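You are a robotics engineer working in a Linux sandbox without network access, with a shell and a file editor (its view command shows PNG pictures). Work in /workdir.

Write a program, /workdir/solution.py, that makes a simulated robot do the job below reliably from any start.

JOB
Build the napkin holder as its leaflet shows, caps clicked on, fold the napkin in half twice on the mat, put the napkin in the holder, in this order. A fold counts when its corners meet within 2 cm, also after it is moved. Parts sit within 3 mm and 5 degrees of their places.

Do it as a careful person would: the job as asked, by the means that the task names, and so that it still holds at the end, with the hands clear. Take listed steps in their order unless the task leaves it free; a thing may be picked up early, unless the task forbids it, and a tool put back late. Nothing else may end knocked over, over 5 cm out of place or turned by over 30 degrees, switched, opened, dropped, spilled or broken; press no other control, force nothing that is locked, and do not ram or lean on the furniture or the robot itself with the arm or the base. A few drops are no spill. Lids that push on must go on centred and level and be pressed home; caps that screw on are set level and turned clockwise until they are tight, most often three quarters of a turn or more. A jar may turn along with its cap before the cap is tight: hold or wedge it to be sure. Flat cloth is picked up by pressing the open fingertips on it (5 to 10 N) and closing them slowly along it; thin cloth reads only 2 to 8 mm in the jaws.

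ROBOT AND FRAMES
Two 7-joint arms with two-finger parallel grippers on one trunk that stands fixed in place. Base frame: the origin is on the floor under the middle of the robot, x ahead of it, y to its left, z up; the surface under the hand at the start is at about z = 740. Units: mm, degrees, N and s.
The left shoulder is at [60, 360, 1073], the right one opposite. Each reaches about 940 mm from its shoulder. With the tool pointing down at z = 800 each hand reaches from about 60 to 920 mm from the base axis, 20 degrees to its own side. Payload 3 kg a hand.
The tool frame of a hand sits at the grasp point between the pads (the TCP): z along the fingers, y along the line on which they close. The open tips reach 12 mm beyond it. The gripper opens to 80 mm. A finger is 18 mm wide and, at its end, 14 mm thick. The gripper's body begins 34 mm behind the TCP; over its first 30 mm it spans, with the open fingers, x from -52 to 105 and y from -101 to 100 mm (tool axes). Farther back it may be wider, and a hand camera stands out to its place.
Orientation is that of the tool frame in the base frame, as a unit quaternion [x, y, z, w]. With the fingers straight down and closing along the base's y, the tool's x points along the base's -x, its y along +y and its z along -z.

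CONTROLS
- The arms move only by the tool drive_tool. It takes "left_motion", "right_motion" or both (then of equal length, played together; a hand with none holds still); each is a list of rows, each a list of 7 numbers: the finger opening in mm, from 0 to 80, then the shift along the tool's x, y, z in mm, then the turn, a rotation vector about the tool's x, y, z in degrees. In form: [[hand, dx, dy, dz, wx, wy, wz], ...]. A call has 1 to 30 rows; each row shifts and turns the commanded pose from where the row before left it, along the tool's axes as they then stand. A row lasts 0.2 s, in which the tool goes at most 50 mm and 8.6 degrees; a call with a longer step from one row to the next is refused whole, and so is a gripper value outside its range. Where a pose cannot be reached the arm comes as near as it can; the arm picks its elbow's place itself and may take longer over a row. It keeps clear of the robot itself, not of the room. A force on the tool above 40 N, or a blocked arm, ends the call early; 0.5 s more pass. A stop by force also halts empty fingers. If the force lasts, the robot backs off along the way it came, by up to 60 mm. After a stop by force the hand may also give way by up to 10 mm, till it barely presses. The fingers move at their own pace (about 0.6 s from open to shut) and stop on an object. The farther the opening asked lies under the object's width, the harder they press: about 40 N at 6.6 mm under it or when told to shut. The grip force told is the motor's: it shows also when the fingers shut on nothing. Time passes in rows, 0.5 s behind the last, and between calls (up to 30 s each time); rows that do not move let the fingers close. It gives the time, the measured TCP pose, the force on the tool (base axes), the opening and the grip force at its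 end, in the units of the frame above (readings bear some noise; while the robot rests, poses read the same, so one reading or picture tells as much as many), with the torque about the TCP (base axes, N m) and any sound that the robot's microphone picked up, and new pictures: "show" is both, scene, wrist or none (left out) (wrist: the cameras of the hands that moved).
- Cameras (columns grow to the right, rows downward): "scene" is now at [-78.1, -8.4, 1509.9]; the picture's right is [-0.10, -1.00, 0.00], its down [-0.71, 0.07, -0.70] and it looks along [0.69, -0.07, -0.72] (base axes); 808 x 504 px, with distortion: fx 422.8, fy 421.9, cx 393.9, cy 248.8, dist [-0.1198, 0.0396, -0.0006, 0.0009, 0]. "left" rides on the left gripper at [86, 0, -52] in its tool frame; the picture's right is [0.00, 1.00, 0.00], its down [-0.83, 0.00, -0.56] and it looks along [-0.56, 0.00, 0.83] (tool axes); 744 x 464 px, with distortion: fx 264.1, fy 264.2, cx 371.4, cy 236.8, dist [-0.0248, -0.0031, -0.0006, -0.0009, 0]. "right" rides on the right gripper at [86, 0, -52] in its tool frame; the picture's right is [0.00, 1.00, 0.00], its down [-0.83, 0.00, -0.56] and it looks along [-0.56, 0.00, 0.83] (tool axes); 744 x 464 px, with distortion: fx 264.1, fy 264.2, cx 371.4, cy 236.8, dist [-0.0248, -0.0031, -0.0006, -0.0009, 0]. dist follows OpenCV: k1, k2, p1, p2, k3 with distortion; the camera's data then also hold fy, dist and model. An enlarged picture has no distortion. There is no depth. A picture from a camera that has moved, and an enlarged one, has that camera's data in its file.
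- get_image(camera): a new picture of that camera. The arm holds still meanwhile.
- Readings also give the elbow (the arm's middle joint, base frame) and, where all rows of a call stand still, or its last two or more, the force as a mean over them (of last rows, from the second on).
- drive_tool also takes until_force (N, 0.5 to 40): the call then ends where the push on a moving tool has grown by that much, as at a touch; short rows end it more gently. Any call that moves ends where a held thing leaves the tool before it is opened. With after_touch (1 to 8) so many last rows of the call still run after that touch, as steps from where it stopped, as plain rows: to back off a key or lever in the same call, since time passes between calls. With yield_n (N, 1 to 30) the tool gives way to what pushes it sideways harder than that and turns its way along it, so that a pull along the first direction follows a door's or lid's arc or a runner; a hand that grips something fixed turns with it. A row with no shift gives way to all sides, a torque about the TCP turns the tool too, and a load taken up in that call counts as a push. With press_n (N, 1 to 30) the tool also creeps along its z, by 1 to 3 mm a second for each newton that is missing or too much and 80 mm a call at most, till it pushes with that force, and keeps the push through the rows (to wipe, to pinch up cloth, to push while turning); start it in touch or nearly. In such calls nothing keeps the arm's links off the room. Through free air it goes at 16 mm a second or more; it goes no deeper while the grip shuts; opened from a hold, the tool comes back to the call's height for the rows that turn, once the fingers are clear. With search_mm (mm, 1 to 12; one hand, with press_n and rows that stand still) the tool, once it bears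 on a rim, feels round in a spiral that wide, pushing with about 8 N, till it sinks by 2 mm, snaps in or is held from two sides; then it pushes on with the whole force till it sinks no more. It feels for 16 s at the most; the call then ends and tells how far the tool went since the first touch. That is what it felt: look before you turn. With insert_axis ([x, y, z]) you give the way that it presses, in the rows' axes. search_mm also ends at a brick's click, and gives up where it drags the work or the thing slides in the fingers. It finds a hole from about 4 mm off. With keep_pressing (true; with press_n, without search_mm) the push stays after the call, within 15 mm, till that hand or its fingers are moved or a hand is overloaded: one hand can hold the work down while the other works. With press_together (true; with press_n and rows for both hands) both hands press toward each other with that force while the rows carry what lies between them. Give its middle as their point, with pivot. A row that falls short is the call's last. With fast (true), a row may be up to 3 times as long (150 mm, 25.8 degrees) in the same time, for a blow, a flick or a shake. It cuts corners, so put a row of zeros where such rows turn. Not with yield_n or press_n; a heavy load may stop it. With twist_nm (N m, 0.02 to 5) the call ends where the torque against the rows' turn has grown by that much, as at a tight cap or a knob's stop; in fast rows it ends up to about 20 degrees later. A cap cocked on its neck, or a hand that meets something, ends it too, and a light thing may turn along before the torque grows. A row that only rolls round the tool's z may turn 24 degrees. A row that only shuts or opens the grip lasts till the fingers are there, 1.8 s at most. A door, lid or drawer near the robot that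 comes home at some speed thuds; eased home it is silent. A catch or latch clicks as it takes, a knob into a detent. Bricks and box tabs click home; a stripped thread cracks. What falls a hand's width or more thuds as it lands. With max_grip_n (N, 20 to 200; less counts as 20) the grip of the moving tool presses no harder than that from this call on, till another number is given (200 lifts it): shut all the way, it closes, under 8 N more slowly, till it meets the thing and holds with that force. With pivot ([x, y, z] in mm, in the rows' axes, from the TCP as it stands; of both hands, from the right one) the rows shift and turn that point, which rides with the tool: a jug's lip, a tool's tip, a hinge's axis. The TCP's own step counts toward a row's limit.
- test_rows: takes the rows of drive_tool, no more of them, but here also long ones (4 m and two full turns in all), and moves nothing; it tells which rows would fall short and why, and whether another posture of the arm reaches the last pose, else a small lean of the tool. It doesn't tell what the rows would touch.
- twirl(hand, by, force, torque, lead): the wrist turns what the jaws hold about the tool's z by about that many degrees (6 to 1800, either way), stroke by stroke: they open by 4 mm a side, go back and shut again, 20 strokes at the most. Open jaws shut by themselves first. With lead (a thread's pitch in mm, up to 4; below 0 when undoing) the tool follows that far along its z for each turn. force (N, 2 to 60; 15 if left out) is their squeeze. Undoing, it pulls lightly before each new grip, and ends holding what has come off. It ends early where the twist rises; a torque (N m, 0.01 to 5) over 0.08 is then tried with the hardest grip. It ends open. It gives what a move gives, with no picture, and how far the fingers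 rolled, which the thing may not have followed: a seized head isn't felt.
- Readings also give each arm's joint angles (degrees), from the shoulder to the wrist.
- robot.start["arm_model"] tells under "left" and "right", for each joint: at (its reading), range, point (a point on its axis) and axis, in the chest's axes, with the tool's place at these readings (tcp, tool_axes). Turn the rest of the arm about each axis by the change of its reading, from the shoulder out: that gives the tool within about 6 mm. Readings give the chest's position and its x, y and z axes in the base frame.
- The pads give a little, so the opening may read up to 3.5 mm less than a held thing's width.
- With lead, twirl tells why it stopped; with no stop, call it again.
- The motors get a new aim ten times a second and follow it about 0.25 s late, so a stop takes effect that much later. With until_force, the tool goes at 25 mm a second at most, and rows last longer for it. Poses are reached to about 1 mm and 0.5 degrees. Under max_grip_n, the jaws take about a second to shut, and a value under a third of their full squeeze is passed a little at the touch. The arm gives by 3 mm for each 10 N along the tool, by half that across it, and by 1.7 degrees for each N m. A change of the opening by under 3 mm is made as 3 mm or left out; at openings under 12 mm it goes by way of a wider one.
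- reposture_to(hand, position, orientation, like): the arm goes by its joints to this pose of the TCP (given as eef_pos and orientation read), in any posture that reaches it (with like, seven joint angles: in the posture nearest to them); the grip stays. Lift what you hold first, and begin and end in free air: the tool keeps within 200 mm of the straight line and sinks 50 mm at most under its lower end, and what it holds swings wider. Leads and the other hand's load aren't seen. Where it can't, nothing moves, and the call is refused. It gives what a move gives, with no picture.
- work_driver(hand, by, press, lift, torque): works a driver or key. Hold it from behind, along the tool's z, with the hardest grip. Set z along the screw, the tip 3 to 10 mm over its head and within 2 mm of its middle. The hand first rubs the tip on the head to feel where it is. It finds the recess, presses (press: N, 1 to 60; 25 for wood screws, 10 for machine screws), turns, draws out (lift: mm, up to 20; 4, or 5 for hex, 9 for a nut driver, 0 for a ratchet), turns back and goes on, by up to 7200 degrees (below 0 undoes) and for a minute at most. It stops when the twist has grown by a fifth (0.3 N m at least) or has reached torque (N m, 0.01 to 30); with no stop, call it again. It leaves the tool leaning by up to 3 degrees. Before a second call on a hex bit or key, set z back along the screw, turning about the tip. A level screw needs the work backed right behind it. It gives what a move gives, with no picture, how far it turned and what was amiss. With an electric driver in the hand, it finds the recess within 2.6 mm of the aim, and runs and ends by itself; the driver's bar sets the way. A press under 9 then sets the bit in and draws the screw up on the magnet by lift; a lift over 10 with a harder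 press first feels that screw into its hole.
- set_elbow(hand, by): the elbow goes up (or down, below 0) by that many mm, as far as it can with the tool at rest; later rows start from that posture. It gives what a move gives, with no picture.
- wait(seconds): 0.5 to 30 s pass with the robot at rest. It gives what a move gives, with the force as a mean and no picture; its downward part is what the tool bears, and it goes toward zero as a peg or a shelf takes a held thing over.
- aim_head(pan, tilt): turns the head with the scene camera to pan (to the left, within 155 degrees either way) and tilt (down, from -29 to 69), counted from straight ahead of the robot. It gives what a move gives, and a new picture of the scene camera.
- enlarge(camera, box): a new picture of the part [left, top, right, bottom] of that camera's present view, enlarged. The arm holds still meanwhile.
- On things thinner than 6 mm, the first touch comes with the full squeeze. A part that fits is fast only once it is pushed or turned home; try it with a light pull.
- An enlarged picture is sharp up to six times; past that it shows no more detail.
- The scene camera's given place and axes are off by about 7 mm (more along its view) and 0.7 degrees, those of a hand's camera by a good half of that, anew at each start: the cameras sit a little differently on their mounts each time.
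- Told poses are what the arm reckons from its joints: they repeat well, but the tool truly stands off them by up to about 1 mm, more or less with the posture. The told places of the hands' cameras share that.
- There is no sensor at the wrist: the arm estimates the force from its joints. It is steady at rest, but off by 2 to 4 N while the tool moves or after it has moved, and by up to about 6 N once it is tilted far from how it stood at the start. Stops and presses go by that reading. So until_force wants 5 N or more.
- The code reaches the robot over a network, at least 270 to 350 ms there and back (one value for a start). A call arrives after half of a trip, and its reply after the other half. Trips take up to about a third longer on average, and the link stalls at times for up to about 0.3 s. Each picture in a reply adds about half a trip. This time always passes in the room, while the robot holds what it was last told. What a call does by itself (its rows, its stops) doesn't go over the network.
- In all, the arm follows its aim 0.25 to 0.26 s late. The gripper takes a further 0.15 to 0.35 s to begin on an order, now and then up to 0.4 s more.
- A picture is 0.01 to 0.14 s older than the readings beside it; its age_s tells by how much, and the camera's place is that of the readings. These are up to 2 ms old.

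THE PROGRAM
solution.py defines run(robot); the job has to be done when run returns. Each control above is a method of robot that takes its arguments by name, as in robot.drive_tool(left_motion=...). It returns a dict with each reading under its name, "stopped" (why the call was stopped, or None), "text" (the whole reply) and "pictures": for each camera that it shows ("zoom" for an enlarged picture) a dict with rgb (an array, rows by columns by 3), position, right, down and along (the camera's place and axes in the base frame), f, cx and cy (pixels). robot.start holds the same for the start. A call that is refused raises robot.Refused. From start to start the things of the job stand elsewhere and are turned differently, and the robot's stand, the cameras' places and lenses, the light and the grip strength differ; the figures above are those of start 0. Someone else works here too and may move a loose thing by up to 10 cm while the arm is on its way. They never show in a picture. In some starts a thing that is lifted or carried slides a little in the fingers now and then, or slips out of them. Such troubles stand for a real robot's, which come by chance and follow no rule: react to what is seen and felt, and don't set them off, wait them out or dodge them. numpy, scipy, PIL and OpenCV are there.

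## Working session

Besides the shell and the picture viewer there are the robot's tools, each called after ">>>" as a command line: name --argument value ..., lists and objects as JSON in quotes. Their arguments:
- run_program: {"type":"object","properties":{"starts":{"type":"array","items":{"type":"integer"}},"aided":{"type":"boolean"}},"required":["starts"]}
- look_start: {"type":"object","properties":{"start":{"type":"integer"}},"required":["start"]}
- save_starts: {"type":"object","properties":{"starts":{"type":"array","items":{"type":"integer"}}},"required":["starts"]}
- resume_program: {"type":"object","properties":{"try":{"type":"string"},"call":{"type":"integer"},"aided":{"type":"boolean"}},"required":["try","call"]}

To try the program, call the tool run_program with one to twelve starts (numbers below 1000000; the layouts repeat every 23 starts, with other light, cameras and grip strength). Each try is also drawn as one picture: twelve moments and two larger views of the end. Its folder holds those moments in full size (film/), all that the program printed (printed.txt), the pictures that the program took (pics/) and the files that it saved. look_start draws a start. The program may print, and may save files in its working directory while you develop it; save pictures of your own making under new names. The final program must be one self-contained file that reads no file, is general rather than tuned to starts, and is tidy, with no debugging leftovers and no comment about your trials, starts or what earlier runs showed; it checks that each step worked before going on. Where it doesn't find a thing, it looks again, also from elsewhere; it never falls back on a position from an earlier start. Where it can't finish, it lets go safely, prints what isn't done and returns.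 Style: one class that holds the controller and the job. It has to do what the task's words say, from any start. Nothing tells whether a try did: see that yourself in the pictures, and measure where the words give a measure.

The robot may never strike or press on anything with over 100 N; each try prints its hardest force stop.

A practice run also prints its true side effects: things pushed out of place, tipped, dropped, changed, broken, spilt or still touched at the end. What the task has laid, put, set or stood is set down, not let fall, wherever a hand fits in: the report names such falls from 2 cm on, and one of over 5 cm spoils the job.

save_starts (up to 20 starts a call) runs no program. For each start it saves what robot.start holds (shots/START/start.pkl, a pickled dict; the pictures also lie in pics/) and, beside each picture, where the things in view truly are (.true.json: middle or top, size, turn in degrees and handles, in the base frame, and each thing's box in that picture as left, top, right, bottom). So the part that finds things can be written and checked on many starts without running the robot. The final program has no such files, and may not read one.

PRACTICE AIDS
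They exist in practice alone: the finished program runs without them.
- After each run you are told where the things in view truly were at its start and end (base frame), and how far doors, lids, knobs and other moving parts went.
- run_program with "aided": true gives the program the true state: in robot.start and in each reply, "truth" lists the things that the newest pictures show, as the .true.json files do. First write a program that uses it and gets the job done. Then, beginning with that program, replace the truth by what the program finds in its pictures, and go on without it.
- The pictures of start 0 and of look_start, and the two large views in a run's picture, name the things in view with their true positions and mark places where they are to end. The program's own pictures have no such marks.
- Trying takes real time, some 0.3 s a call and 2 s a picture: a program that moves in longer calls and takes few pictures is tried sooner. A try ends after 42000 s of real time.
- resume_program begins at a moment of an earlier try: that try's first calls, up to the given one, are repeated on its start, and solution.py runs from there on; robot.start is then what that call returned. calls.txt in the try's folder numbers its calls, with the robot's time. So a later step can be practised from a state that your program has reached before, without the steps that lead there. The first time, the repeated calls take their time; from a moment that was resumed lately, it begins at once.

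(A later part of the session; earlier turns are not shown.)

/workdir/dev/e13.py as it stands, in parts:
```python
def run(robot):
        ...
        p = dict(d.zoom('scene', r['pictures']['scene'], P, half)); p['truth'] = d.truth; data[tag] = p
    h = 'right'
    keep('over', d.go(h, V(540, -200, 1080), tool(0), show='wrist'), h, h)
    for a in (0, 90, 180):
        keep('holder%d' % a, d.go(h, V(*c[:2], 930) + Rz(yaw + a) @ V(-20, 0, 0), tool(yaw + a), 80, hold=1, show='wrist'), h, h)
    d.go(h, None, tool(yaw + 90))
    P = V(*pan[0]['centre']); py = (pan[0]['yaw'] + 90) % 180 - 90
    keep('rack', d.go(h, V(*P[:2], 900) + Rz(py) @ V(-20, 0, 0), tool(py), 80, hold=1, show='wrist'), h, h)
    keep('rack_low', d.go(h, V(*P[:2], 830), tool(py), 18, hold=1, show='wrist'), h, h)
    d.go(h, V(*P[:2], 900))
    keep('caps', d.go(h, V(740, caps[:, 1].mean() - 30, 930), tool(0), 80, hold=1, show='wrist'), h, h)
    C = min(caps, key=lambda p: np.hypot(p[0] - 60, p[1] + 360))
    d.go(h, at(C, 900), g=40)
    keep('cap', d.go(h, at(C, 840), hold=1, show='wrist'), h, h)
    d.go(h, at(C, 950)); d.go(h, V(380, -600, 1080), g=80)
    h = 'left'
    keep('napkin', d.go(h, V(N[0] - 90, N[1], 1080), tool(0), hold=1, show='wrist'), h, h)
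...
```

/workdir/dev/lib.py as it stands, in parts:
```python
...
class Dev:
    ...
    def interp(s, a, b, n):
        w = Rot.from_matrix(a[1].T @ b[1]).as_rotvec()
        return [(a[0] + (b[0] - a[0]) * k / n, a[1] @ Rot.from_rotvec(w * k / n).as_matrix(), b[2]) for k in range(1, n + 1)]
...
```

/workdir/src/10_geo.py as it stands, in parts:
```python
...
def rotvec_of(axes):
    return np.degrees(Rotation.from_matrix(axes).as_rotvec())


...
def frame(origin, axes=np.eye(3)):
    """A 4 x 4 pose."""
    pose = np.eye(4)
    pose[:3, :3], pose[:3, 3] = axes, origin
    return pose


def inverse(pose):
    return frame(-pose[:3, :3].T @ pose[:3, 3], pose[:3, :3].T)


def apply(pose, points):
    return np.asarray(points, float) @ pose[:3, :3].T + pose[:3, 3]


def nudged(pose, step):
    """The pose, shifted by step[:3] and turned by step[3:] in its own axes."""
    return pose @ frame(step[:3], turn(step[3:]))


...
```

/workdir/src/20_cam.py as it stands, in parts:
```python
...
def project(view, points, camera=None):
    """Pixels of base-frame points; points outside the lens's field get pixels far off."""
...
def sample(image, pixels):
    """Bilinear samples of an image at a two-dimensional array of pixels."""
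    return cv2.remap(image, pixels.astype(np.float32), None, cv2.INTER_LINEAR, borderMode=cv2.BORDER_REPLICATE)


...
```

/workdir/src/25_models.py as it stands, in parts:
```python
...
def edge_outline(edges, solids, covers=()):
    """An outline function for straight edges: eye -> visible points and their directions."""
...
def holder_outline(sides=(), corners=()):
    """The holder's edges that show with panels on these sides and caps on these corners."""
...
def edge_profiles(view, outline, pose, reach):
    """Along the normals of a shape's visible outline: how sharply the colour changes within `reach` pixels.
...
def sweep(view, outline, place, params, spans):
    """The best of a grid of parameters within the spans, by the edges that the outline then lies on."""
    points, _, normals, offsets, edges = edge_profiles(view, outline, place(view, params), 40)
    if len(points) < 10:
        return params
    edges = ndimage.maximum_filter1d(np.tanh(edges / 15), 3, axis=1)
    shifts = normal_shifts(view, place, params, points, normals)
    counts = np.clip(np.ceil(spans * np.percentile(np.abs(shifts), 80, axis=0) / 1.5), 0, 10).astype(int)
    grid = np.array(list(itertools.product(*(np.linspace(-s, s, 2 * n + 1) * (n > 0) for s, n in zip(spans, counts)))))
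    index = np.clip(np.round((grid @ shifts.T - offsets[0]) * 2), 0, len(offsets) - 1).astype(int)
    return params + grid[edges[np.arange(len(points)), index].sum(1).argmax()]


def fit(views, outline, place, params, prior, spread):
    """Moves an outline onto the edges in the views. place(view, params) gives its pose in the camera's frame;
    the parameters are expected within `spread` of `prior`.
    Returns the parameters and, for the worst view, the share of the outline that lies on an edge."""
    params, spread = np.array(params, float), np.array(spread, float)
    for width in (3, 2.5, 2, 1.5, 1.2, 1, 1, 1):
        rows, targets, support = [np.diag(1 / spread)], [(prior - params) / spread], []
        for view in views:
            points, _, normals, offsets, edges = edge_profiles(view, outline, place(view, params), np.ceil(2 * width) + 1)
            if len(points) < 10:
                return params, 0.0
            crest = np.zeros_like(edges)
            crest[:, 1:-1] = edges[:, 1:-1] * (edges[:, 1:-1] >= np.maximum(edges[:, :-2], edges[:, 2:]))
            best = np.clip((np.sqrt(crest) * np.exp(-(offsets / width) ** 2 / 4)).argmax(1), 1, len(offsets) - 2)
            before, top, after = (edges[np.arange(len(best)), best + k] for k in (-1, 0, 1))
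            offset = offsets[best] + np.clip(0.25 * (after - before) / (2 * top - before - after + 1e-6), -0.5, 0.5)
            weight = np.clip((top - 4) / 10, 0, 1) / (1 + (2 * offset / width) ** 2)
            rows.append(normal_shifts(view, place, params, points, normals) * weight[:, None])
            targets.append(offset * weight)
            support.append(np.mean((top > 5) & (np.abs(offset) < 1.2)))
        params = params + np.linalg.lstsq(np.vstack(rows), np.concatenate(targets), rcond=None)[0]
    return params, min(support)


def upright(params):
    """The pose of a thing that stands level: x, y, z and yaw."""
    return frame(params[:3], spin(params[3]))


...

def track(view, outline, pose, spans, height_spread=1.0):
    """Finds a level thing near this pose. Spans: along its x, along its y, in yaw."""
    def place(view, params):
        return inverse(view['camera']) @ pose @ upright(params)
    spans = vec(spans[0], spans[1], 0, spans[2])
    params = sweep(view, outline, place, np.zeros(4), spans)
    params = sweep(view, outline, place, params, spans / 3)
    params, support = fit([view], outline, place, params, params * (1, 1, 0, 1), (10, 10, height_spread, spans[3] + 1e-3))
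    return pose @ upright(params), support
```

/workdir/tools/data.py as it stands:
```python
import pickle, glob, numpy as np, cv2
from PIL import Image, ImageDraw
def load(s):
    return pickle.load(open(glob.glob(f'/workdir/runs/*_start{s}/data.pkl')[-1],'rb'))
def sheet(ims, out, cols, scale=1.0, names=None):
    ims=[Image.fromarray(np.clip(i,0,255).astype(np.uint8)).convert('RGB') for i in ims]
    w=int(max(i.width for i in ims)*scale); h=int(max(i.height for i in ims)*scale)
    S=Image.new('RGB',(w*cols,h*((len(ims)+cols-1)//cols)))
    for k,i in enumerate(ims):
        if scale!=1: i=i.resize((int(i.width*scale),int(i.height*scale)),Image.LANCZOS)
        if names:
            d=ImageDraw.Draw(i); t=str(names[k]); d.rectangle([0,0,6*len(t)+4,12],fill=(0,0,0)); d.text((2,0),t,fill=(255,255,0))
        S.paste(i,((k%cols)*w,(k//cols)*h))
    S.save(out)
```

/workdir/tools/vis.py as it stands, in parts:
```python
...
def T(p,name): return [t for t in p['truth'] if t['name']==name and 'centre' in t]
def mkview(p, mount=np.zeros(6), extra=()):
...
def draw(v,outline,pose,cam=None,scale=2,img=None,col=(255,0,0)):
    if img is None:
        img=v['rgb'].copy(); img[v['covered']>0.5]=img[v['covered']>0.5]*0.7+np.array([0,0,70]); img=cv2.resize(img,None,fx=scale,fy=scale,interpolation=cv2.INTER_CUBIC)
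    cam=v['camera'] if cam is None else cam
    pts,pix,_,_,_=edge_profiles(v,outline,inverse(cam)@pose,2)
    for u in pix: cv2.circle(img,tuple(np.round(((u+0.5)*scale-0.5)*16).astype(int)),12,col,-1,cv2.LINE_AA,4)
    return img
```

View /workdir/v/a.png

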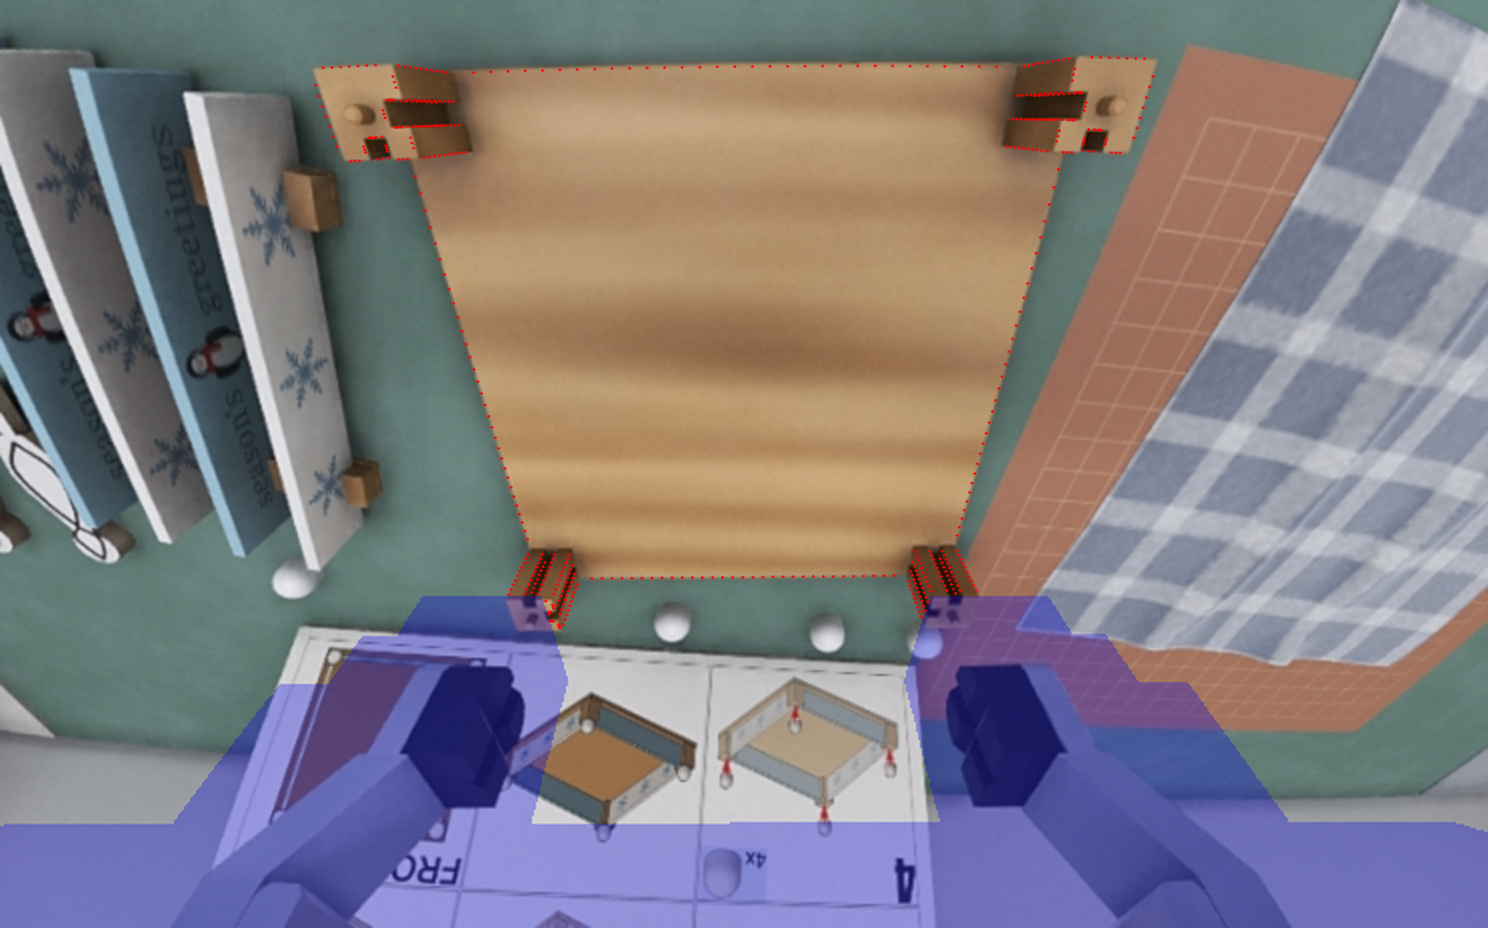

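```bash
cd /workdir/tools && cat > t2.py <<'E'
from vis import *
import pickle
O=holder_outline(); M={}
def place(view,p): return inverse(nudged(view['camera'],p[4:]))@upright(p)
def calib(V,p0):
    singles=[]
    for v in V:
        pose,sup=track(v,O,upright(p0),(18,18,4),5)
        # free tilt
        pl=lambda view,q: inverse(view['camera'])@nudged(pose,q)
        q,sup=fit([v],O,pl,np.zeros(6),np.zeros(6),(10,10,10,2,2,2))
        singles.append((inverse(v['camera'])@nudged(pose,q),sup))
    from scipy.optimize import least_squares
    def res(p):
        r=[(p[2]-740)/0.3,*(p[4:7]/4),*(p[7:]/0.5)]
        for v,(S,_) in zip(V,singles):
            E=inverse(place(v,p))@S; r+=[*(E[:3,3]/0.4),*(rotvec_of(E[:3,:3])/0.08)]
        return np.array(r)
    p=least_squares(res,np.r_[p0,np.zeros(6)]).x
    return p,res(p)[7:].reshape(-1,6)*([.4]*3+[.08]*3),[s for _,s in singles]
if __name__=='__main__':
  for s in range(46,58):
    D=load(s); H=T(D['scene'],'holder')[0]; p0=vec(*H['centre'][:2],740,H['yaw'])
    for h,keys in (('right',['holder0','holder90','holder180']),('left',['lholder0','lholder-90'])):
        V=[mkview(D[k]) for k in keys]
        p,r,sup=calib(V,p0); M[s,h]=p[4:]
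        print(s,h[0],'holder',(p[:4]-p0).round(2),'mount',p[4:].round(2),'sup',np.round(sup,2),'res',np.abs(r).max(0).round(2))
  pickle.dump(M,open('/workdir/tools/mounts.pkl','wb'))
E
python3 t2.py
```

```text
46 r holder [-0.04 -0.15  0.01 -0.29] mount [ 2.41  0.03  1.48 -0.35 -0.06 -0.11] sup [0.86 0.86 0.86] res [0.04 0.03 0.13 0.05 0.03 0.01]
46 l holder [ 0.24 -0.3   0.01 -0.18] mount [ 0.94 -1.48  0.82  0.12 -0.27 -0.22] sup [0.91 0.9 ] res [0.   0.01 0.01 0.01 0.   0.01]
47 r holder [ 0.33 -0.39  0.03  0.28] mount [ 1.5  -2.78  4.91 -0.05 -0.06 -0.07] sup [0.87 0.87 0.87] res [0.15 0.18 0.16 0.13 0.07 0.01]
47 l holder [ 0.94  0.37 -0.03  0.15] mount [ 1.04  2.7  -5.3   0.01 -0.3  -0.25] sup [0.85 0.87] res [0.   0.01 0.29 0.07 0.06 0.01]
48 r holder [ 0.46  1.6  -0.03  0.26] mount [ 1.44  3.45 -5.17  0.57  0.08  0.01] sup [0.89 0.91 0.91] res [0.06 0.05 0.49 0.08 0.04 0.  ]
48 l holder [ 0.92  1.81 -0.01  0.1 ] mount [-0.33  2.07 -1.23  0.3  -0.12 -0.07] sup [0.88 0.93] res [0.   0.01 0.12 0.12 0.12 0.02]
49 r holder [-0.4  -0.05 -0.01 -0.03] mount [ 1.51 -0.44 -1.51 -0.28 -0.34 -0.27] sup [0.91 0.89 0.92] res [0.04 0.05 0.25 0.07 0.02 0.02]
49 l holder [-0.52 -1.67 -0.   -0.57] mount [-3.73 -0.25 -0.57 -0.2  -0.11  0.05] sup [0.9  0.91] res [0.02 0.02 0.17 0.06 0.05 0.02]
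50 r holder [ 0.77  0.04 -0.03  0.14] mount [ 2.07  0.16 -6.33  0.25 -0.07 -0.15] sup [0.89 0.88 0.92] res [0.33 0.22 0.52 0.22 0.07 0.04]
50 l holder [ 2.5  -1.04  0.01  0.37] mount [ 1.76 -0.11  1.98  0.17 -0.07 -0.15] sup [0.89 0.9 ] res [0.02 0.   0.54 0.22 0.22 0.17]
51 r holder [-0.33  0.91 -0.   -0.06] mount [ 2.04 -1.24 -0.49  0.09 -0.23 -0.2 ] sup [0.86 0.86 0.87] res [0.16 0.24 0.21 0.18 0.29 0.13]
51 l holder [0.32 2.13 0.02 0.44] mount [ 2.71 -2.81  2.87  0.08 -0.16 -0.24] sup [0.87 0.88] res [0.01 0.02 0.24 0.15 0.15 0.01]
52 r holder [ 0.04 -0.03 -0.01 -0.28] mount [ 2.09  1.93 -1.02  0.02  0.17  0.04] sup [0.88 0.88 0.89] res [0.02 0.04 0.3  0.05 0.1  0.02]
52 l holder [ 0.99  0.14 -0.02 -0.3 ] mount [ 1.66  1.42 -4.27  0.27 -0.17 -0.18] sup [0.85 0.87] res [0.   0.01 0.11 0.05 0.04 0.01]
53 r holder [ 0.23  2.34 -0.01  0.35] mount [-2.76 -5.94 -5.8  -0.35 -0.15  0.08] sup [0.6  0.57 0.63] res [0.9  1.6  4.02 0.63 0.25 0.05]
53 l holder [-1.15 -0.18 -0.02 -0.03] mount [ 0.81 -2.37 -5.91  0.04 -0.27 -0.21] sup [0.88 0.89] res [0.03 0.02 0.06 0.03 0.04 0.02]
54 r holder [-1.24 -1.1   0.    0.36] mount [ 3.52 -3.52 -2.22 -0.47 -0.14 -0.21] sup [0.59 0.59 0.6 ] res [0.85 1.63 2.63 0.51 0.37 0.05]
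54 l holder [-0.37 -1.83 -0.01  0.58] mount [ 4.22  2.94  0.86 -0.03 -0.2  -0.28] sup [0.85 0.87] res [0.04 0.01 0.02 0.05 0.04 0.  ]
55 r holder [ 0.58 -0.38  0.   -0.35] mount [ 2.76  2.74  2.27 -0.22  0.32  0.12] sup [0.86 0.87 0.88] res [0.12 0.18 0.06 0.08 0.03 0.02]
55 l holder [-0.02 -1.63 -0.03 -0.08] mount [ 0.09  3.08 -4.84  0.4   0.12  0.08] sup [0.87 0.92] res [0.   0.   0.28 0.07 0.07 0.  ]
56 r holder [ 0.77 -0.18  0.    0.2 ] mount [-3.46 -0.12  0.66 -0.14 -0.19 -0.02] sup [0.88 0.89 0.9 ] res [0.09 0.13 0.25 0.12 0.05 0.03]
56 l holder [ 0.8  -0.33 -0.    0.87] mount [ 2.    3.22  2.1  -0.05 -0.46 -0.39] sup [0.9  0.89] res [0.03 0.01 0.15 0.04 0.03 0.02]
57 r holder [ 0.17  0.85 -0.    0.12] mount [ 1.03 -0.42 -0.55  0.34 -0.29 -0.2 ] sup [0.91 0.88 0.87] res [0.2  0.29 0.44 0.11 0.09 0.01]
57 l holder [-0.44  0.69 -0.03  0.21] mount [ 2.09  4.39 -3.82 -0.25 -0.24 -0.23] sup [0.88 0.88] res [0.02 0.   0.04 0.03 0.02 0.  ]
```

```bash
cd /workdir/tools && cat > t3.py <<'E'
from vis import *
import pickle
O=holder_outline()
print({ (c,p.get('model')) for s in range(26) for c,p in pickle.load(open(f'/workdir/shots/{s}/start.pkl','rb'))['pictures'].items()})
ims=[]
for s,k in ((53,'holder0'),(54,'holder0')):
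    D=load(s); H=T(D['scene'],'holder')[0]; p0=vec(*H['centre'][:2],740,H['yaw'])
    v=mkview(D[k]); print({a:v[a] for a in ('f','fy','cx','cy','dist','model','age_s')})
    pose,sup=track(v,O,upright(p0),(18,18,4),5); print(pose[:3,3]-p0[:3],sup)
    ims.append(draw(v,O,pose)[:700,200:1300])
sheet(ims,'/workdir/v/a.png',1)
E
python3 t3.py
```

```text
{('scene', 'radial'), ('right', 'radial'), ('left', 'radial')}
{'f': 264.1, 'fy': 264.2, 'cx': 371.4, 'cy': 236.8, 'dist': array([-0.02, -0.  , -0.  , -0.  ,  0.  ]), 'model': 'radial', 'age_s': 0.03}
[ 7.58  7.   -3.34] 0.5845864661654135
{'f': 264.1, 'fy': 264.2, 'cx': 371.4, 'cy': 236.8, 'dist': array([-0.02, -0.  , -0.  , -0.  ,  0.  ]), 'model': 'radial', 'age_s': 0.054}
[ 1.97 -4.54 -1.43] 0.6003683241252302
```

View /workdir/v/a.png

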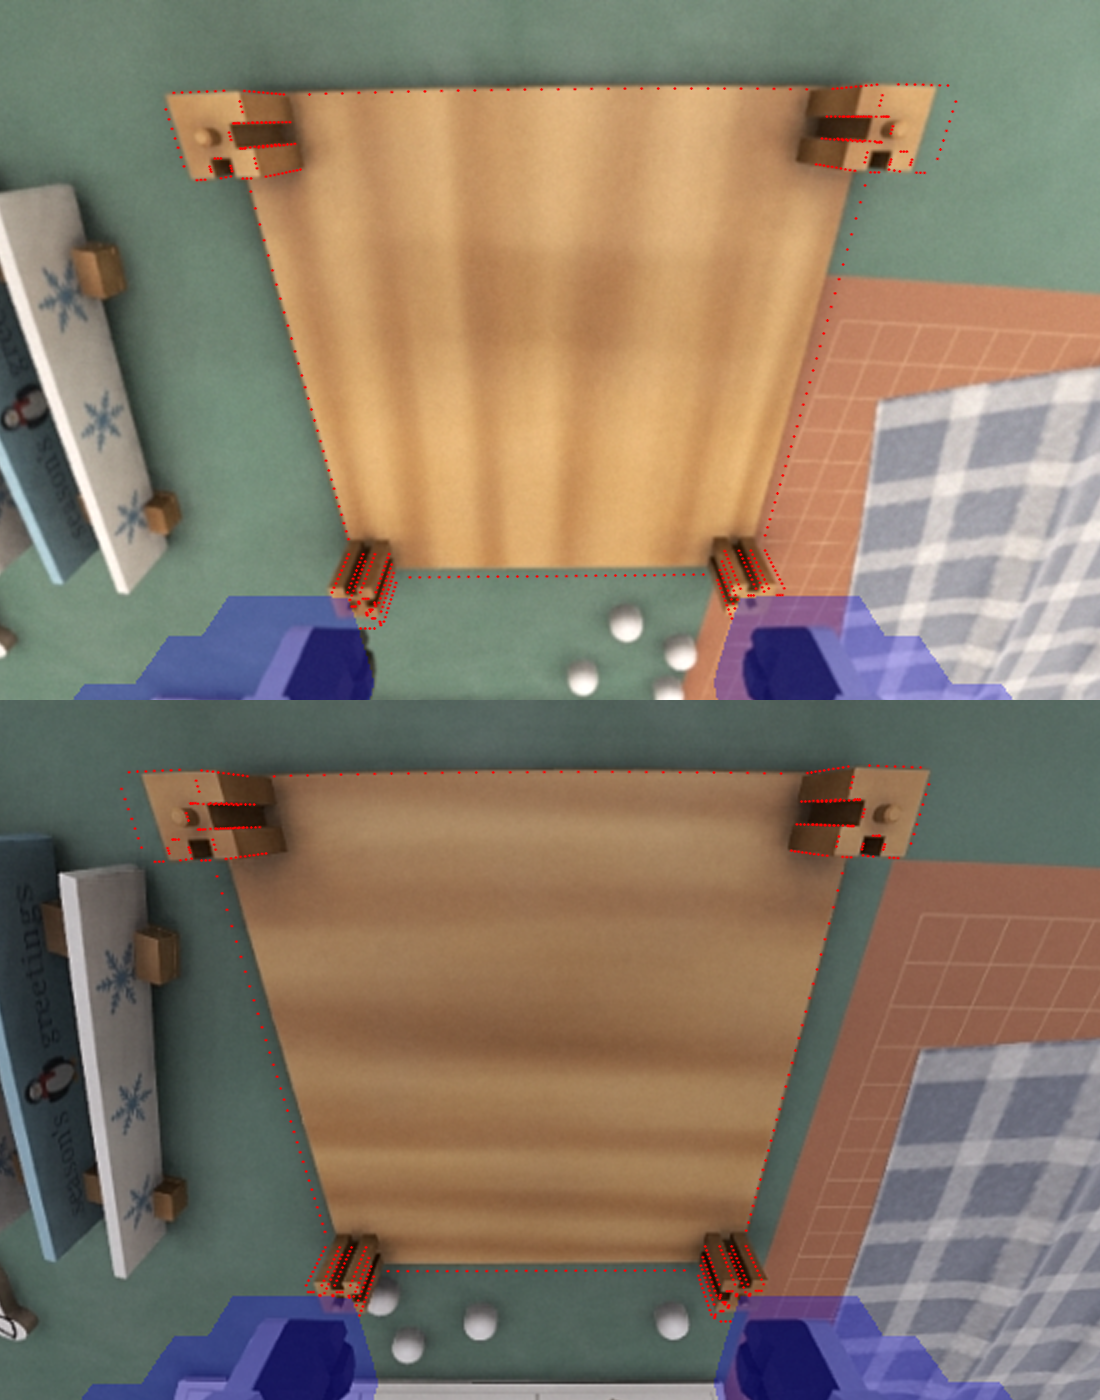

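```bash
cd /workdir && python3 - <<'E'
s=open('src/25_models.py').read()
i=s.index('def track(')
s=s[:i]+'''def track(view, outline, pose, spans):
    """Finds a level thing near this pose, within these spans of x, y, z and yaw in its own axes."""
    def place(view, params):
        return inverse(view['camera']) @ pose @ upright(params)
    spans = vec(*spans)
    params = sweep(view, outline, place, np.zeros(4), spans)
    params = sweep(view, outline, place, params, spans / 3)
    params, support = fit([view], outline, place, params, params * (1, 1, 0, 1), spans / 2 + 1e-3)
    return pose @ upright(params), support
'''
s=s.replace("np.percentile(np.abs(shifts), 80, axis=0) / 1.5), 0, 10)","np.percentile(np.abs(shifts), 80, axis=0) / 2), 0, 8)")
open('src/25_models.py','w').write(s)
E
cd tools && sed -i 's/(18,18,4),5)/(18,18,14,4))/' t2.py && time python3 t2.py | grep -E "^(47|5[0347])" && cat > t4.py <<'E'
from vis import *
import pickle
M=pickle.load(open('mounts.pkl','rb')); ims=[];n=[]
for s in range(46,58):
    D=load(s)
    for h,k in (('right','rack'),('left','napkin')):
        v=mkview(D[k],M[s,h]); 
        # ortho of plane x=9 in the tool frame, both fingers
        ys=np.r_[np.arange(-60,-34,0.15),np.arange(34,60,0.15)]; zs=np.arange(17,-14,-0.15)
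        P=np.stack(np.broadcast_arrays(9.,ys[None],zs[:,None]),-1)
        im=sample(v['rgb'],project(v,apply(v['tool'],P))).copy()
        im=np.clip((im/255.)**0.7*255,0,255).astype(np.uint8)
        for y in (-54,-40,40,54): im[::6,np.abs(ys-y).argmin()]=(255,0,0)
        for z in (12,0): im[np.abs(zs-z).argmin(),::6]=(255,0,0)
        ims.append(im); n.append(f'{s} {h} {D[k]["width"]}')
sheet(ims,'/workdir/v/a.png',4,1,n)
E
python3 t4.py
```

```text
47 r holder [ 0.33 -0.38  0.03  0.28] mount [ 1.48 -2.79  4.92 -0.06 -0.06 -0.06] sup [0.87 0.87 0.87] res [0.16 0.19 0.15 0.13 0.06 0.01]
47 l holder [ 0.9   0.46 -0.04  0.14] mount [ 1.49  3.13 -5.52  0.1  -0.41 -0.33] sup [0.86 0.87] res [0.   0.01 0.16 0.04 0.04 0.02]
50 r holder [ 0.77  0.04 -0.03  0.14] mount [ 2.07  0.17 -6.33  0.25 -0.07 -0.15] sup [0.89 0.88 0.92] res [0.33 0.22 0.52 0.21 0.07 0.04]
50 l holder [ 2.5  -1.04  0.01  0.37] mount [ 1.75 -0.11  1.98  0.17 -0.07 -0.15] sup [0.89 0.89] res [0.02 0.   0.54 0.23 0.22 0.17]
53 r holder [ 0.38 -0.11 -0.06  0.42] mount [ -2.21  -0.83 -13.38  -0.13  -0.28  -0.12] sup [0.88 0.9  0.91] res [0.08 0.19 0.17 0.05 0.1  0.01]
53 l holder [-1.15 -0.18 -0.02 -0.03] mount [ 0.81 -2.37 -5.91  0.04 -0.27 -0.21] sup [0.88 0.89] res [0.03 0.02 0.06 0.03 0.04 0.02]
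54 r holder [-0.36 -1.04 -0.05  0.25] mount [ 0.08  2.11 -8.38 -0.14  0.01  0.01] sup [0.88 0.91 0.9 ] res [0.05 0.07 0.05 0.14 0.05 0.03]
54 l holder [-0.37 -1.83 -0.01  0.58] mount [ 4.22  2.95  0.86 -0.03 -0.2  -0.28] sup [0.85 0.87] res [0.04 0.01 0.02 0.06 0.04 0.  ]
57 r holder [ 0.16  0.84 -0.    0.12] mount [ 1.03 -0.45 -0.54  0.34 -0.29 -0.2 ] sup [0.91 0.88 0.87] res [0.2  0.29 0.47 0.1  0.1  0.01]
57 l holder [-0.45  0.69 -0.03  0.21] mount [ 2.09  4.39 -3.82 -0.25 -0.24 -0.23] sup [0.88 0.88] res [0.02 0.   0.04 0.03 0.02 0.  ]
real	0m21.889s
user	0m31.115s
sys	0m3.968s
```

View /workdir/v/a.png

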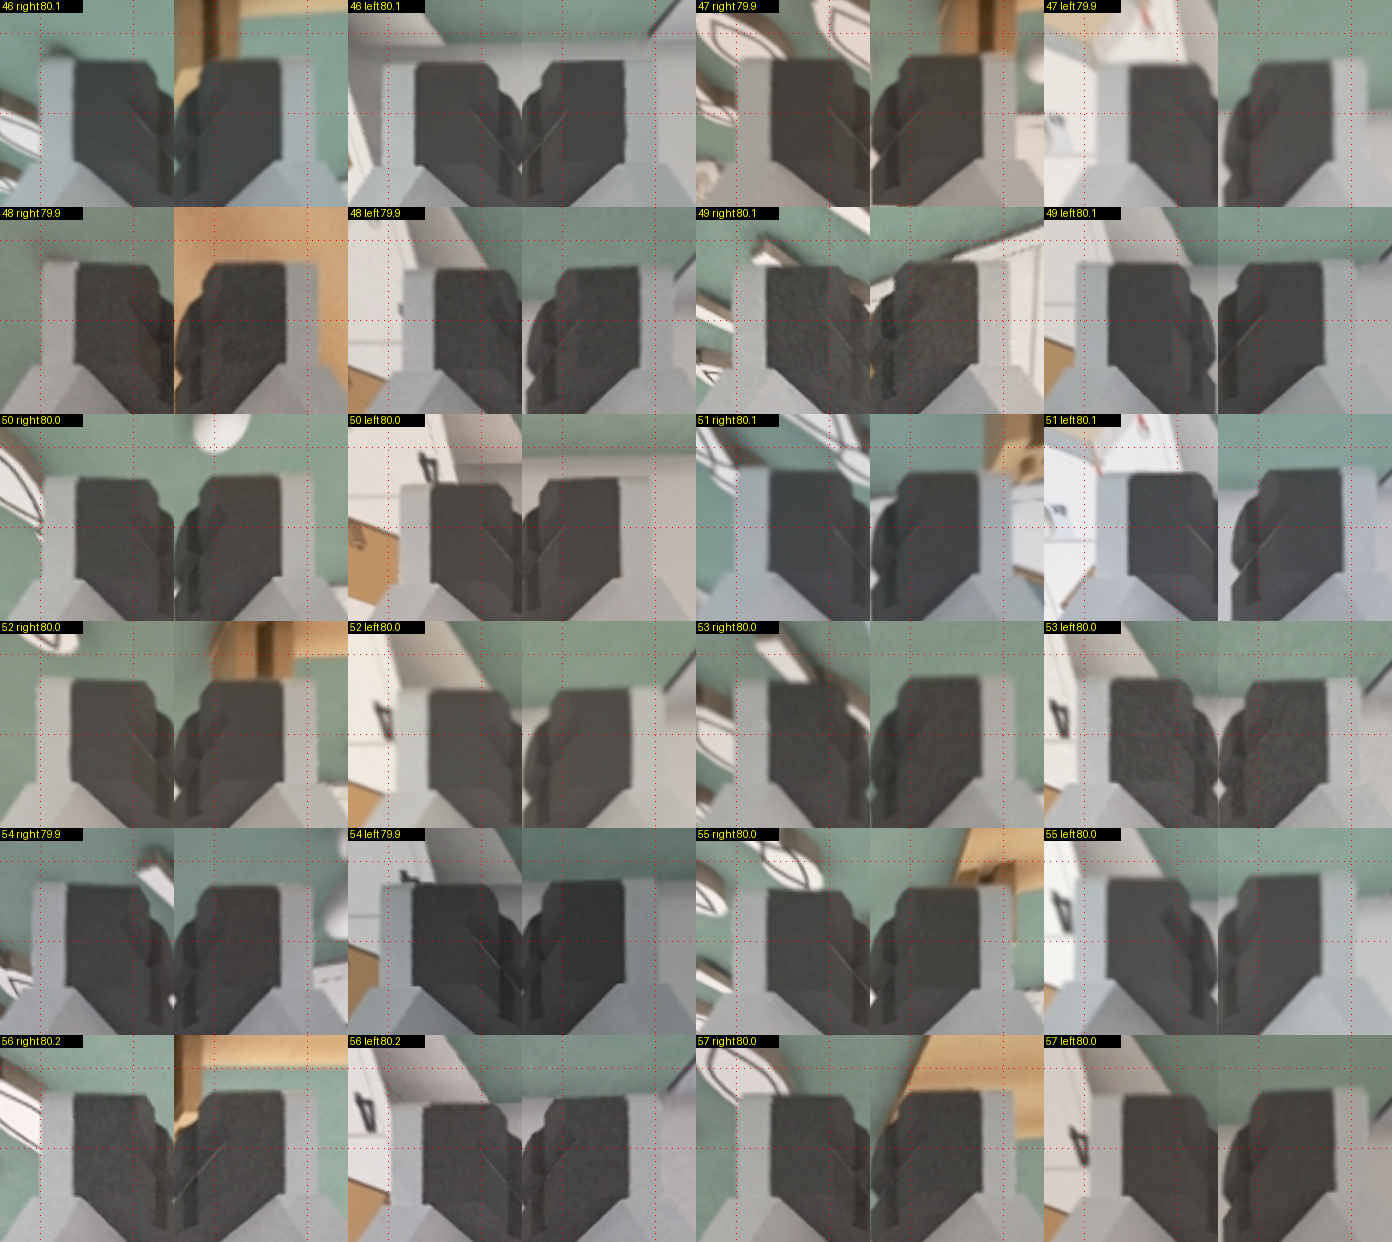

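```bash
cd /workdir && python3 - <<'E'
s=open('src/25_models.py').read()
s=s.replace('''def fit(views, outline, place, params, prior, spread):
    """Moves an outline onto the edges in the views. place(view, params) gives its pose in the camera's frame;
    the parameters are expected within `spread` of `prior`.
    Returns the parameters and, for the worst view, the share of the outline that lies on an edge."""''','''def fit(sightings, params, prior, spread):
    """Moves outlines onto the edges in pictures. A sighting is (view, outline, place), where place(view, params)
    gives the outline's pose in the camera's frame; the parameters are expected within `spread` of `prior`.
    Returns the parameters and, for the worst sighting, the share of its outline that lies on an edge."""''')
s=s.replace("        for view in views:\n","        for view, outline, place in sightings:\n")
s=s.replace("fit([view], outline, place, params,","fit([(view, outline, place)], params,")
open('src/25_models.py','w').write(s)
E
cd tools && sed -i 's/fit(\[v\],O,pl,/fit([(v,O,pl)],/' t2.py && cat > t5.py <<'E'
from vis import *
import pickle
M=pickle.load(open('mounts.pkl','rb')); res=[]
def pad(side):
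    e=[np.array([(0,0,-13.),(0,0,0)])]*3+[np.array([(0,0,0.),(0,-side*9,0)])]*3
    return edge_outline(e,[])
for s in range(46,58):
    D=load(s); S=[]
    for k in ('holder0','holder90','holder180','rack_low','cap','over'):
        v=mkview(D[k],M[s,'right']); v['covered'][:]=0
        for side in (1,-1):
            S.append((v,pad(side),lambda view,p,side=side: inverse(view['camera'])@view['tool']@frame((p[0],side*(view['width']/2+p[1])+p[3],p[2]))))
    p0=vec(9,8.8,8,0)
    p,sup=fit(S,p0,p0,(5,5,5,5)); res.append(p); print(s,p,round(sup,2),[D[k]['width'] for k in ('holder0','rack_low','cap')])
print(np.mean(res,0),np.std(res,0)); print(np.mean(list(M.values()),0),np.std(list(M.values()),0))
E
python3 t5.py
```

```text
46 [10.43  8.89  7.45  0.41] 0.44 [80.1, 17.9, 40.0]
47 [9.54 9.27 7.93 0.99] 0.44 [79.9, 18.4, 40.1]
48 [9.24 9.38 8.64 0.5 ] 0.33 [79.9, 17.8, 40.0]
49 [9.67 9.45 8.11 0.25] 0.0 [80.1, 18.0, 40.0]
50 [10.27  8.91  6.96  0.55] 0.0 [80.0, 18.0, 39.6]
51 [8.7  9.38 8.61 0.4 ] 0.44 [80.1, 17.7, 39.9]
52 [10.63  9.01  6.89  0.61] 0.44 [80.0, 17.9, 40.0]
53 [9.9  9.59 7.68 0.63] 0.44 [80.0, 17.6, 39.6]
54 [9.61 9.48 7.91 0.3 ] 0.44 [79.9, 18.5, 39.6]
55 [9.42 9.57 7.76 0.42] 0.0 [80.0, 18.4, 39.8]
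56 [9.66 9.28 8.1  0.35] 0.0 [80.2, 17.9, 39.9]
57 [9.51 9.52 7.84 0.84] 0.0 [80.0, 17.4, 39.7]
[9.71 9.31 7.82 0.52] [0.51 0.24 0.52 0.21]
[ 1.04  0.74 -1.88  0.04 -0.14 -0.13] [1.85 2.09 4.13 0.23 0.18 0.13]
```

```bash
cd /workdir/tools && cat > t6.py <<'E'
from vis import *
import pickle
from scipy.optimize import least_squares
np.set_printoptions(precision=4)
print({(round(float(p['f']),1),p['cx'],p['cy'],tuple(p['dist'])) for s in range(26) for c,p in pickle.load(open(f'/workdir/shots/{s}/start.pkl','rb'))['pictures'].items()})
M=pickle.load(open('mounts.pkl','rb')); O=holder_outline()
for s in (46,49,52,55,56):
    D=load(s); H=T(D['scene'],'holder')[0]; p0=vec(*H['centre'][:2],740,H['yaw']); obs=[]
    for k in ('holder0','holder90','holder180','rack','caps','over'):
        v=mkview(D[k],M[s,'right']); pose,sup=track(v,O,upright(p0),(5,5,3,2))
        pl=lambda view,q: inverse(view['camera'])@nudged(pose,q)
        q,sup=fit([(v,O,pl)],np.zeros(6),np.zeros(6),(10,10,10,2,2,2))
        P=pl(v,q); pts,pix,nrm,off,e=edge_profiles(v,O,P,2)
        b=np.clip(e.argmax(1),1,len(off)-2); i=np.arange(len(b)); a,t,c=e[i,b-1],e[i,b],e[i,b+1]
        o=off[b]+np.clip(0.25*(c-a)/(2*t-a-c+1e-6),-.5,.5); ok=(t>12)&(np.abs(o)<1.2)
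        obs.append((v,P,pts[ok],pix[ok]+nrm[ok]*o[ok,None],nrm[ok]))
    def res(x,free):
        r=[]
        for j,(v,P,pts,pix,nrm) in enumerate(obs):
            w=dict(v); y=x[:6]*free; w['cx']=v['cx']+y[0]; w['cy']=v['cy']+y[1]; w['f']=v['f']+y[2]; w['fy']=v['fy']+y[2]; w['dist']=v['dist']+np.array([y[3],0,y[4],y[5],0])/100
            r.append(((project(w,apply(nudged(P,x[6+6*j:12+6*j]),pts),np.eye(4))-pix)*nrm).sum(1))
        return np.concatenate(r+[x[:6]*1e-3])
    for free in ([0]*6,[1,1,1,1,0,0],[1]*6):
        R=least_squares(res,np.zeros(6+6*len(obs)),args=(np.array(free),),loss='soft_l1',f_scale=0.3)
        print(s,free,R.x[:6].round(2),'rms %.4f'%np.sqrt(np.mean(R.fun**2)),len(R.fun))
E
python3 t6.py
```

```text
{(421.5, 393.9, 248.8, (np.float64(-0.1198), np.float64(0.0396), np.float64(-0.0006), np.float64(0.0009), np.float64(0.0))), (345.1, 393.9, 248.8, (np.float64(-0.1198), np.float64(0.0396), np.float64(-0.0006), np.float64(0.0009), np.float64(0.0))), (466.4, 393.9, 248.8, (np.float64(-0.1198), np.float64(0.0396), np.float64(-0.0006), np.float64(0.0009), np.float64(0.0))), (453.9, 393.9, 248.8, (np.float64(-0.1198), np.float64(0.0396), np.float64(-0.0006), np.float64(0.0009), np.float64(0.0))), (264.1, 371.4, 236.8, (np.float64(-0.0248), np.float64(-0.0031), np.float64(-0.0006), np.float64(-0.0009), np.float64(0.0))), (407.4, 393.9, 248.8, (np.float64(-0.1198), np.float64(0.0396), np.float64(-0.0006), np.float64(0.0009), np.float64(0.0))), (359.0, 393.9, 248.8, (np.float64(-0.1198), np.float64(0.0396), np.float64(-0.0006), np.float64(0.0009), np.float64(0.0))), (427.8, 393.9, 248.8, (np.float64(-0.1198), np.float64(0.0396), np.float64(-0.0006), np.float64(0.0009), np.float64(0.0))), (384.0, 393.9, 248.8, (np.float64(-0.1198), np.float64(0.0396), np.float64(-0.0006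), np.float64(0.0009), np.float64(0.0))), (473.5, 393.9, 248.8, (np.float64(-0.1198), np.float64(0.0396), np.float64(-0.0006), np.float64(0.0009), np.float64(0.0))), (421.8, 393.9, 248.8, (np.float64(-0.1198), np.float64(0.0396), np.float64(-0.0006), np.float64(0.0009), np.float64(0.0))), (416.6, 393.9, 248.8, (np.float64(-0.1198), np.float64(0.0396), np.float64(-0.0006), np.float64(0.0009), np.float64(0.0))), (473.0, 393.9, 248.8, (np.float64(-0.1198), np.float64(0.0396), np.float64(-0.0006), np.float64(0.0009), np.float64(0.0))), (421.4, 393.9, 248.8, (np.float64(-0.1198), np.float64(0.0396), np.float64(-0.0006), np.float64(0.0009), np.float64(0.0))), (341.5, 393.9, 248.8, (np.float64(-0.1198), np.float64(0.0396), np.float64(-0.0006), np.float64(0.0009), np.float64(0.0))), (424.7, 393.9, 248.8, (np.float64(-0.1198), np.float64(0.0396), np.float64(-0.0006), np.float64(0.0009), np.float64(0.0))), (422.8, 393.9, 248.8, (np.float64(-0.1198), np.float64(0.0396), np.float64(-0.0006), np.float64(0.0009), np.float64(0.0))), (461.3, 393.9, 248.8, (np.float64(-0.1198), np.float64(0.0396), np.float64(-0.0006), np.float64(0.0009), np.float64(0.0))), (472.5, 393.9, 248.8, (np.float64(-0.1198), np.float64(0.0396), np.float64(-0.0006), np.float64(0.0009), np.float64(0.0))), (468.4, 393.9, 248.8, (np.float64(-0.1198), np.float64(0.0396), np.float64(-0.0006), np.float64(0.0009), np.float64(0.0))), (472.9, 393.9, 248.8, (np.float64(-0.1198), np.float64(0.0396), np.float64(-0.0006), np.float64(0.0009), np.float64(0.0))), (379.5, 393.9, 248.8, (np.float64(-0.1198), np.float64(0.0396), np.float64(-0.0006), np.float64(0.0009), np.float64(0.0))), (467.8, 393.9, 248.8, (np.float64(-0.1198), np.float64(0.0396), np.float64(-0.0006), np.float64(0.0009), np.float64(0.0))), (399.9, 393.9, 248.8, (np.float64(-0.1198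), np.float64(0.0396), np.float64(-0.0006), np.float64(0.0009), np.float64(0.0))), (421.2, 393.9, 248.8, (np.float64(-0.1198), np.float64(0.0396), np.float64(-0.0006), np.float64(0.0009), np.float64(0.0))), (388.1, 393.9, 248.8, (np.float64(-0.1198), np.float64(0.0396), np.float64(-0.0006), np.float64(0.0009), np.float64(0.0))), (353.2, 393.9, 248.8, (np.float64(-0.1198), np.float64(0.0396), np.float64(-0.0006), np.float64(0.0009), np.float64(0.0)))}
46 [0, 0, 0, 0, 0, 0] [0. 0. 0. 0. 0. 0.] rms 0.4157 2397
46 [1, 1, 1, 1, 0, 0] [-0.57  3.78  5.25  0.02 -0.   -0.  ] rms 0.3852 2397
46 [1, 1, 1, 1, 1, 1] [-0.62  5.6   5.93  0.22  0.18 -0.01] rms 0.3817 2397
49 [0, 0, 0, 0, 0, 0] [0. 0. 0. 0. 0. 0.] rms 0.3968 2396
49 [1, 1, 1, 1, 0, 0] [-0.57  3.42  4.96 -0.07 -0.   -0.  ] rms 0.3583 2396
49 [1, 1, 1, 1, 1, 1] [-1.4   6.53  6.14  0.32  0.33 -0.08] rms 0.3570 2396
52 [0, 0, 0, 0, 0, 0] [0. 0. 0. 0. 0. 0.] rms 0.4030 2382
52 [1, 1, 1, 1, 0, 0] [-0.44  2.41  4.54  0.16 -0.   -0.  ] rms 0.3772 2382
52 [1, 1, 1, 1, 1, 1] [-0.29  8.48  6.65  0.56  0.55  0.02] rms 0.3648 2382
55 [0, 0, 0, 0, 0, 0] [0. 0. 0. 0. 0. 0.] rms 0.3879 2332
55 [1, 1, 1, 1, 0, 0] [-0.36  2.5   4.34  0.1   0.   -0.  ] rms 0.3658 2332
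55 [1, 1, 1, 1, 1, 1] [0.12 2.59 4.31 0.07 0.   0.05] rms 0.3654 2332
56 [0, 0, 0, 0, 0, 0] [0. 0. 0. 0. 0. 0.] rms 0.3918 2514
56 [1, 1, 1, 1, 0, 0] [-0.55  3.24  4.8  -0.08 -0.    0.  ] rms 0.3542 2514
56 [1, 1, 1, 1, 1, 1] [-0.81  6.31  5.99  0.27  0.31 -0.03] rms 0.3496 2514
```

```bash
cd /workdir/tools && cat > t6.py <<'E'
from vis import *
import pickle
from scipy.optimize import least_squares
np.set_printoptions(precision=3)
M=pickle.load(open('mounts.pkl','rb')); O=holder_outline()
KX=np.array([0,99,105,107.5,114.5,123]); KZ=np.array([0,8,48])
for s in (46,49,52,55,56):
    D=load(s); H=T(D['scene'],'holder')[0]; p0=vec(*H['centre'][:2],740,H['yaw']); obs=[]
    for k in ('holder0','holder90','holder180','rack','caps','rack_low'):
        D[k]['cx']-=.5; D[k]['cy']-=.5
        v=mkview(D[k],M[s,'right']); pose,sup=track(v,O,upright(p0),(5,5,3,2))
        if sup<0.5: continue
        pl=lambda view,q: inverse(view['camera'])@nudged(pose,q)
        q,sup=fit([(v,O,pl)],np.zeros(6),np.zeros(6),(10,10,10,2,2,2))
        P=pl(v,q); pts,pix,nrm,off,e=edge_profiles(v,O,P,2.5)
        b=np.clip(e.argmax(1),1,len(off)-2); i=np.arange(len(b)); a,t,c=e[i,b-1],e[i,b],e[i,b+1]
        o=off[b]+np.clip(0.25*(c-a)/(2*t-a-c+1e-6),-.5,.5); ok=(t>12)&(np.abs(o)<1.8)
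        obs.append((v,P,pts[ok],pix[ok]+nrm[ok]*o[ok,None],nrm[ok]))
    def res(x,free):
        r=[]; y=x[:10]*free
        for j,(v,P,pts,pix,nrm) in enumerate(obs):
            q=pts.copy(); q[:,:2]=np.sign(q[:,:2])*np.interp(np.abs(q[:,:2]),KX,KX+np.r_[0,y[:4],0]); q[:,2]=np.interp(q[:,2],KZ,KZ+np.r_[0,y[4:6]])
            w=dict(v); w['cx']=v['cx']+y[6]; w['cy']=v['cy']+y[7]; w['f']=v['f']+y[8]; w['fy']=v['fy']+y[8];w['dist']=v['dist']+np.array([y[9],0,0,0,0])/100
            r.append(((project(w,apply(nudged(P,x[10+6*j:16+6*j]),q),np.eye(4))-pix)*nrm).sum(1))
        return np.concatenate(r+[x[:10]*1e-3])
    for free in ([0]*10,[1]*6+[0]*4,[1]*10):
        R=least_squares(res,np.zeros(10+6*len(obs)),args=(np.array(free),),loss='soft_l1',f_scale=0.3)
        print(s,R.x[:10].round(2),'rms %.4f'%np.sqrt(np.mean(R.fun**2)),'med %.3f'%np.median(np.abs(R.fun)),len(R.fun))
E
python3 t6.py
```

```text
46 [0. 0. 0. 0. 0. 0. 0. 0. 0. 0.] rms 0.5792 med 0.258 2077
46 [-0.15 -0.5  -0.09 -0.13  1.43  0.61 -0.    0.    0.    0.  ] rms 0.5128 med 0.189 2077
46 [-0.16 -0.46 -0.12 -0.15  1.57  1.29 -0.14  3.44  4.   -0.02] rms 0.4915 med 0.193 2077
49 [0. 0. 0. 0. 0. 0. 0. 0. 0. 0.] rms 0.5736 med 0.233 1990
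49 [-0.06 -0.28 -0.12 -0.   -0.55 -1.5   0.   -0.   -0.    0.  ] rms 0.5318 med 0.157 1990
49 [-0.06 -0.24 -0.15 -0.03 -0.41 -0.72 -0.2   4.15  4.34 -0.12] rms 0.5003 med 0.157 1990
52 [0. 0. 0. 0. 0. 0. 0. 0. 0. 0.] rms 0.5695 med 0.213 2076
52 [-0.12 -0.39 -0.16 -0.13 -0.12 -0.76 -0.    0.    0.    0.  ] rms 0.5326 med 0.180 2076
52 [-0.1  -0.33 -0.17 -0.15 -0.01 -0.03 -0.02  3.61  4.63  0.04] rms 0.5098 med 0.176 2076
55 [0. 0. 0. 0. 0. 0. 0. 0. 0. 0.] rms 0.6793 med 0.237 2024
55 [-0.11 -0.3  -0.14 -0.09 -3.35 -4.03  0.    0.   -0.   -0.  ] rms 0.6499 med 0.185 2024
55 [-0.08 -0.24 -0.12 -0.1  -3.53 -3.43 -0.1   4.77  6.11  0.19] rms 0.6222 med 0.199 2024
56 [0. 0. 0. 0. 0. 0. 0. 0. 0. 0.] rms 0.5445 med 0.238 2169
56 [-0.09 -0.39 -0.16 -0.04 -0.87 -1.52  0.   -0.   -0.    0.  ] rms 0.4929 med 0.184 2169
56 [-0.08 -0.34 -0.19 -0.05 -0.73 -0.78 -0.02  3.87  4.63 -0.01] rms 0.4672 med 0.179 2169
```

```bash
cd /workdir/tools && cat > t7.py <<'E'
from vis import *
import pickle
M=pickle.load(open('mounts.pkl','rb')); O=holder_outline(); ims=[]
for s,k in ((56,'holder0'),(49,'holder90')):
    D=load(s); H=T(D['scene'],'holder')[0]; p0=vec(*H['centre'][:2],740,H['yaw'])
    D[k]['cx']-=.5; D[k]['cy']-=.5
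    v=mkview(D[k],M[s,'right']); pose,sup=track(v,O,upright(p0),(5,5,3,2))
    pl=lambda view,q: inverse(view['camera'])@nudged(pose,q)
    q,sup=fit([(v,O,pl)],np.zeros(6),np.zeros(6),(10,10,10,2,2,2))
    P=pl(v,q); pts,pix,nrm,off,e=edge_profiles(v,O,P,2.5)
    b=np.clip(e.argmax(1),1,len(off)-2); i=np.arange(len(b)); a,t,c=e[i,b-1],e[i,b],e[i,b+1]
    o=off[b]+np.clip(0.25*(c-a)/(2*t-a-c+1e-6),-.5,.5); ok=(t>10)
    S=3; im=cv2.resize(v['rgb'],None,fx=S,fy=S,interpolation=cv2.INTER_CUBIC)
    for u,n,d in zip(pix[ok],nrm[ok],o[ok]):
        f=lambda u: tuple(np.round(((u+.5)*S-.5)*16).astype(int))
        cv2.line(im,f(u),f(u+n*d*8),(255,0,0),1,cv2.LINE_AA,4); cv2.circle(im,f(u),12,(0,0,255),-1,cv2.LINE_AA,4)
    ims.append(im[50:980,420:1800])
sheet(ims,'/workdir/v/a.png',1)
E
python3 t7.py
```

```text
(no output)
```

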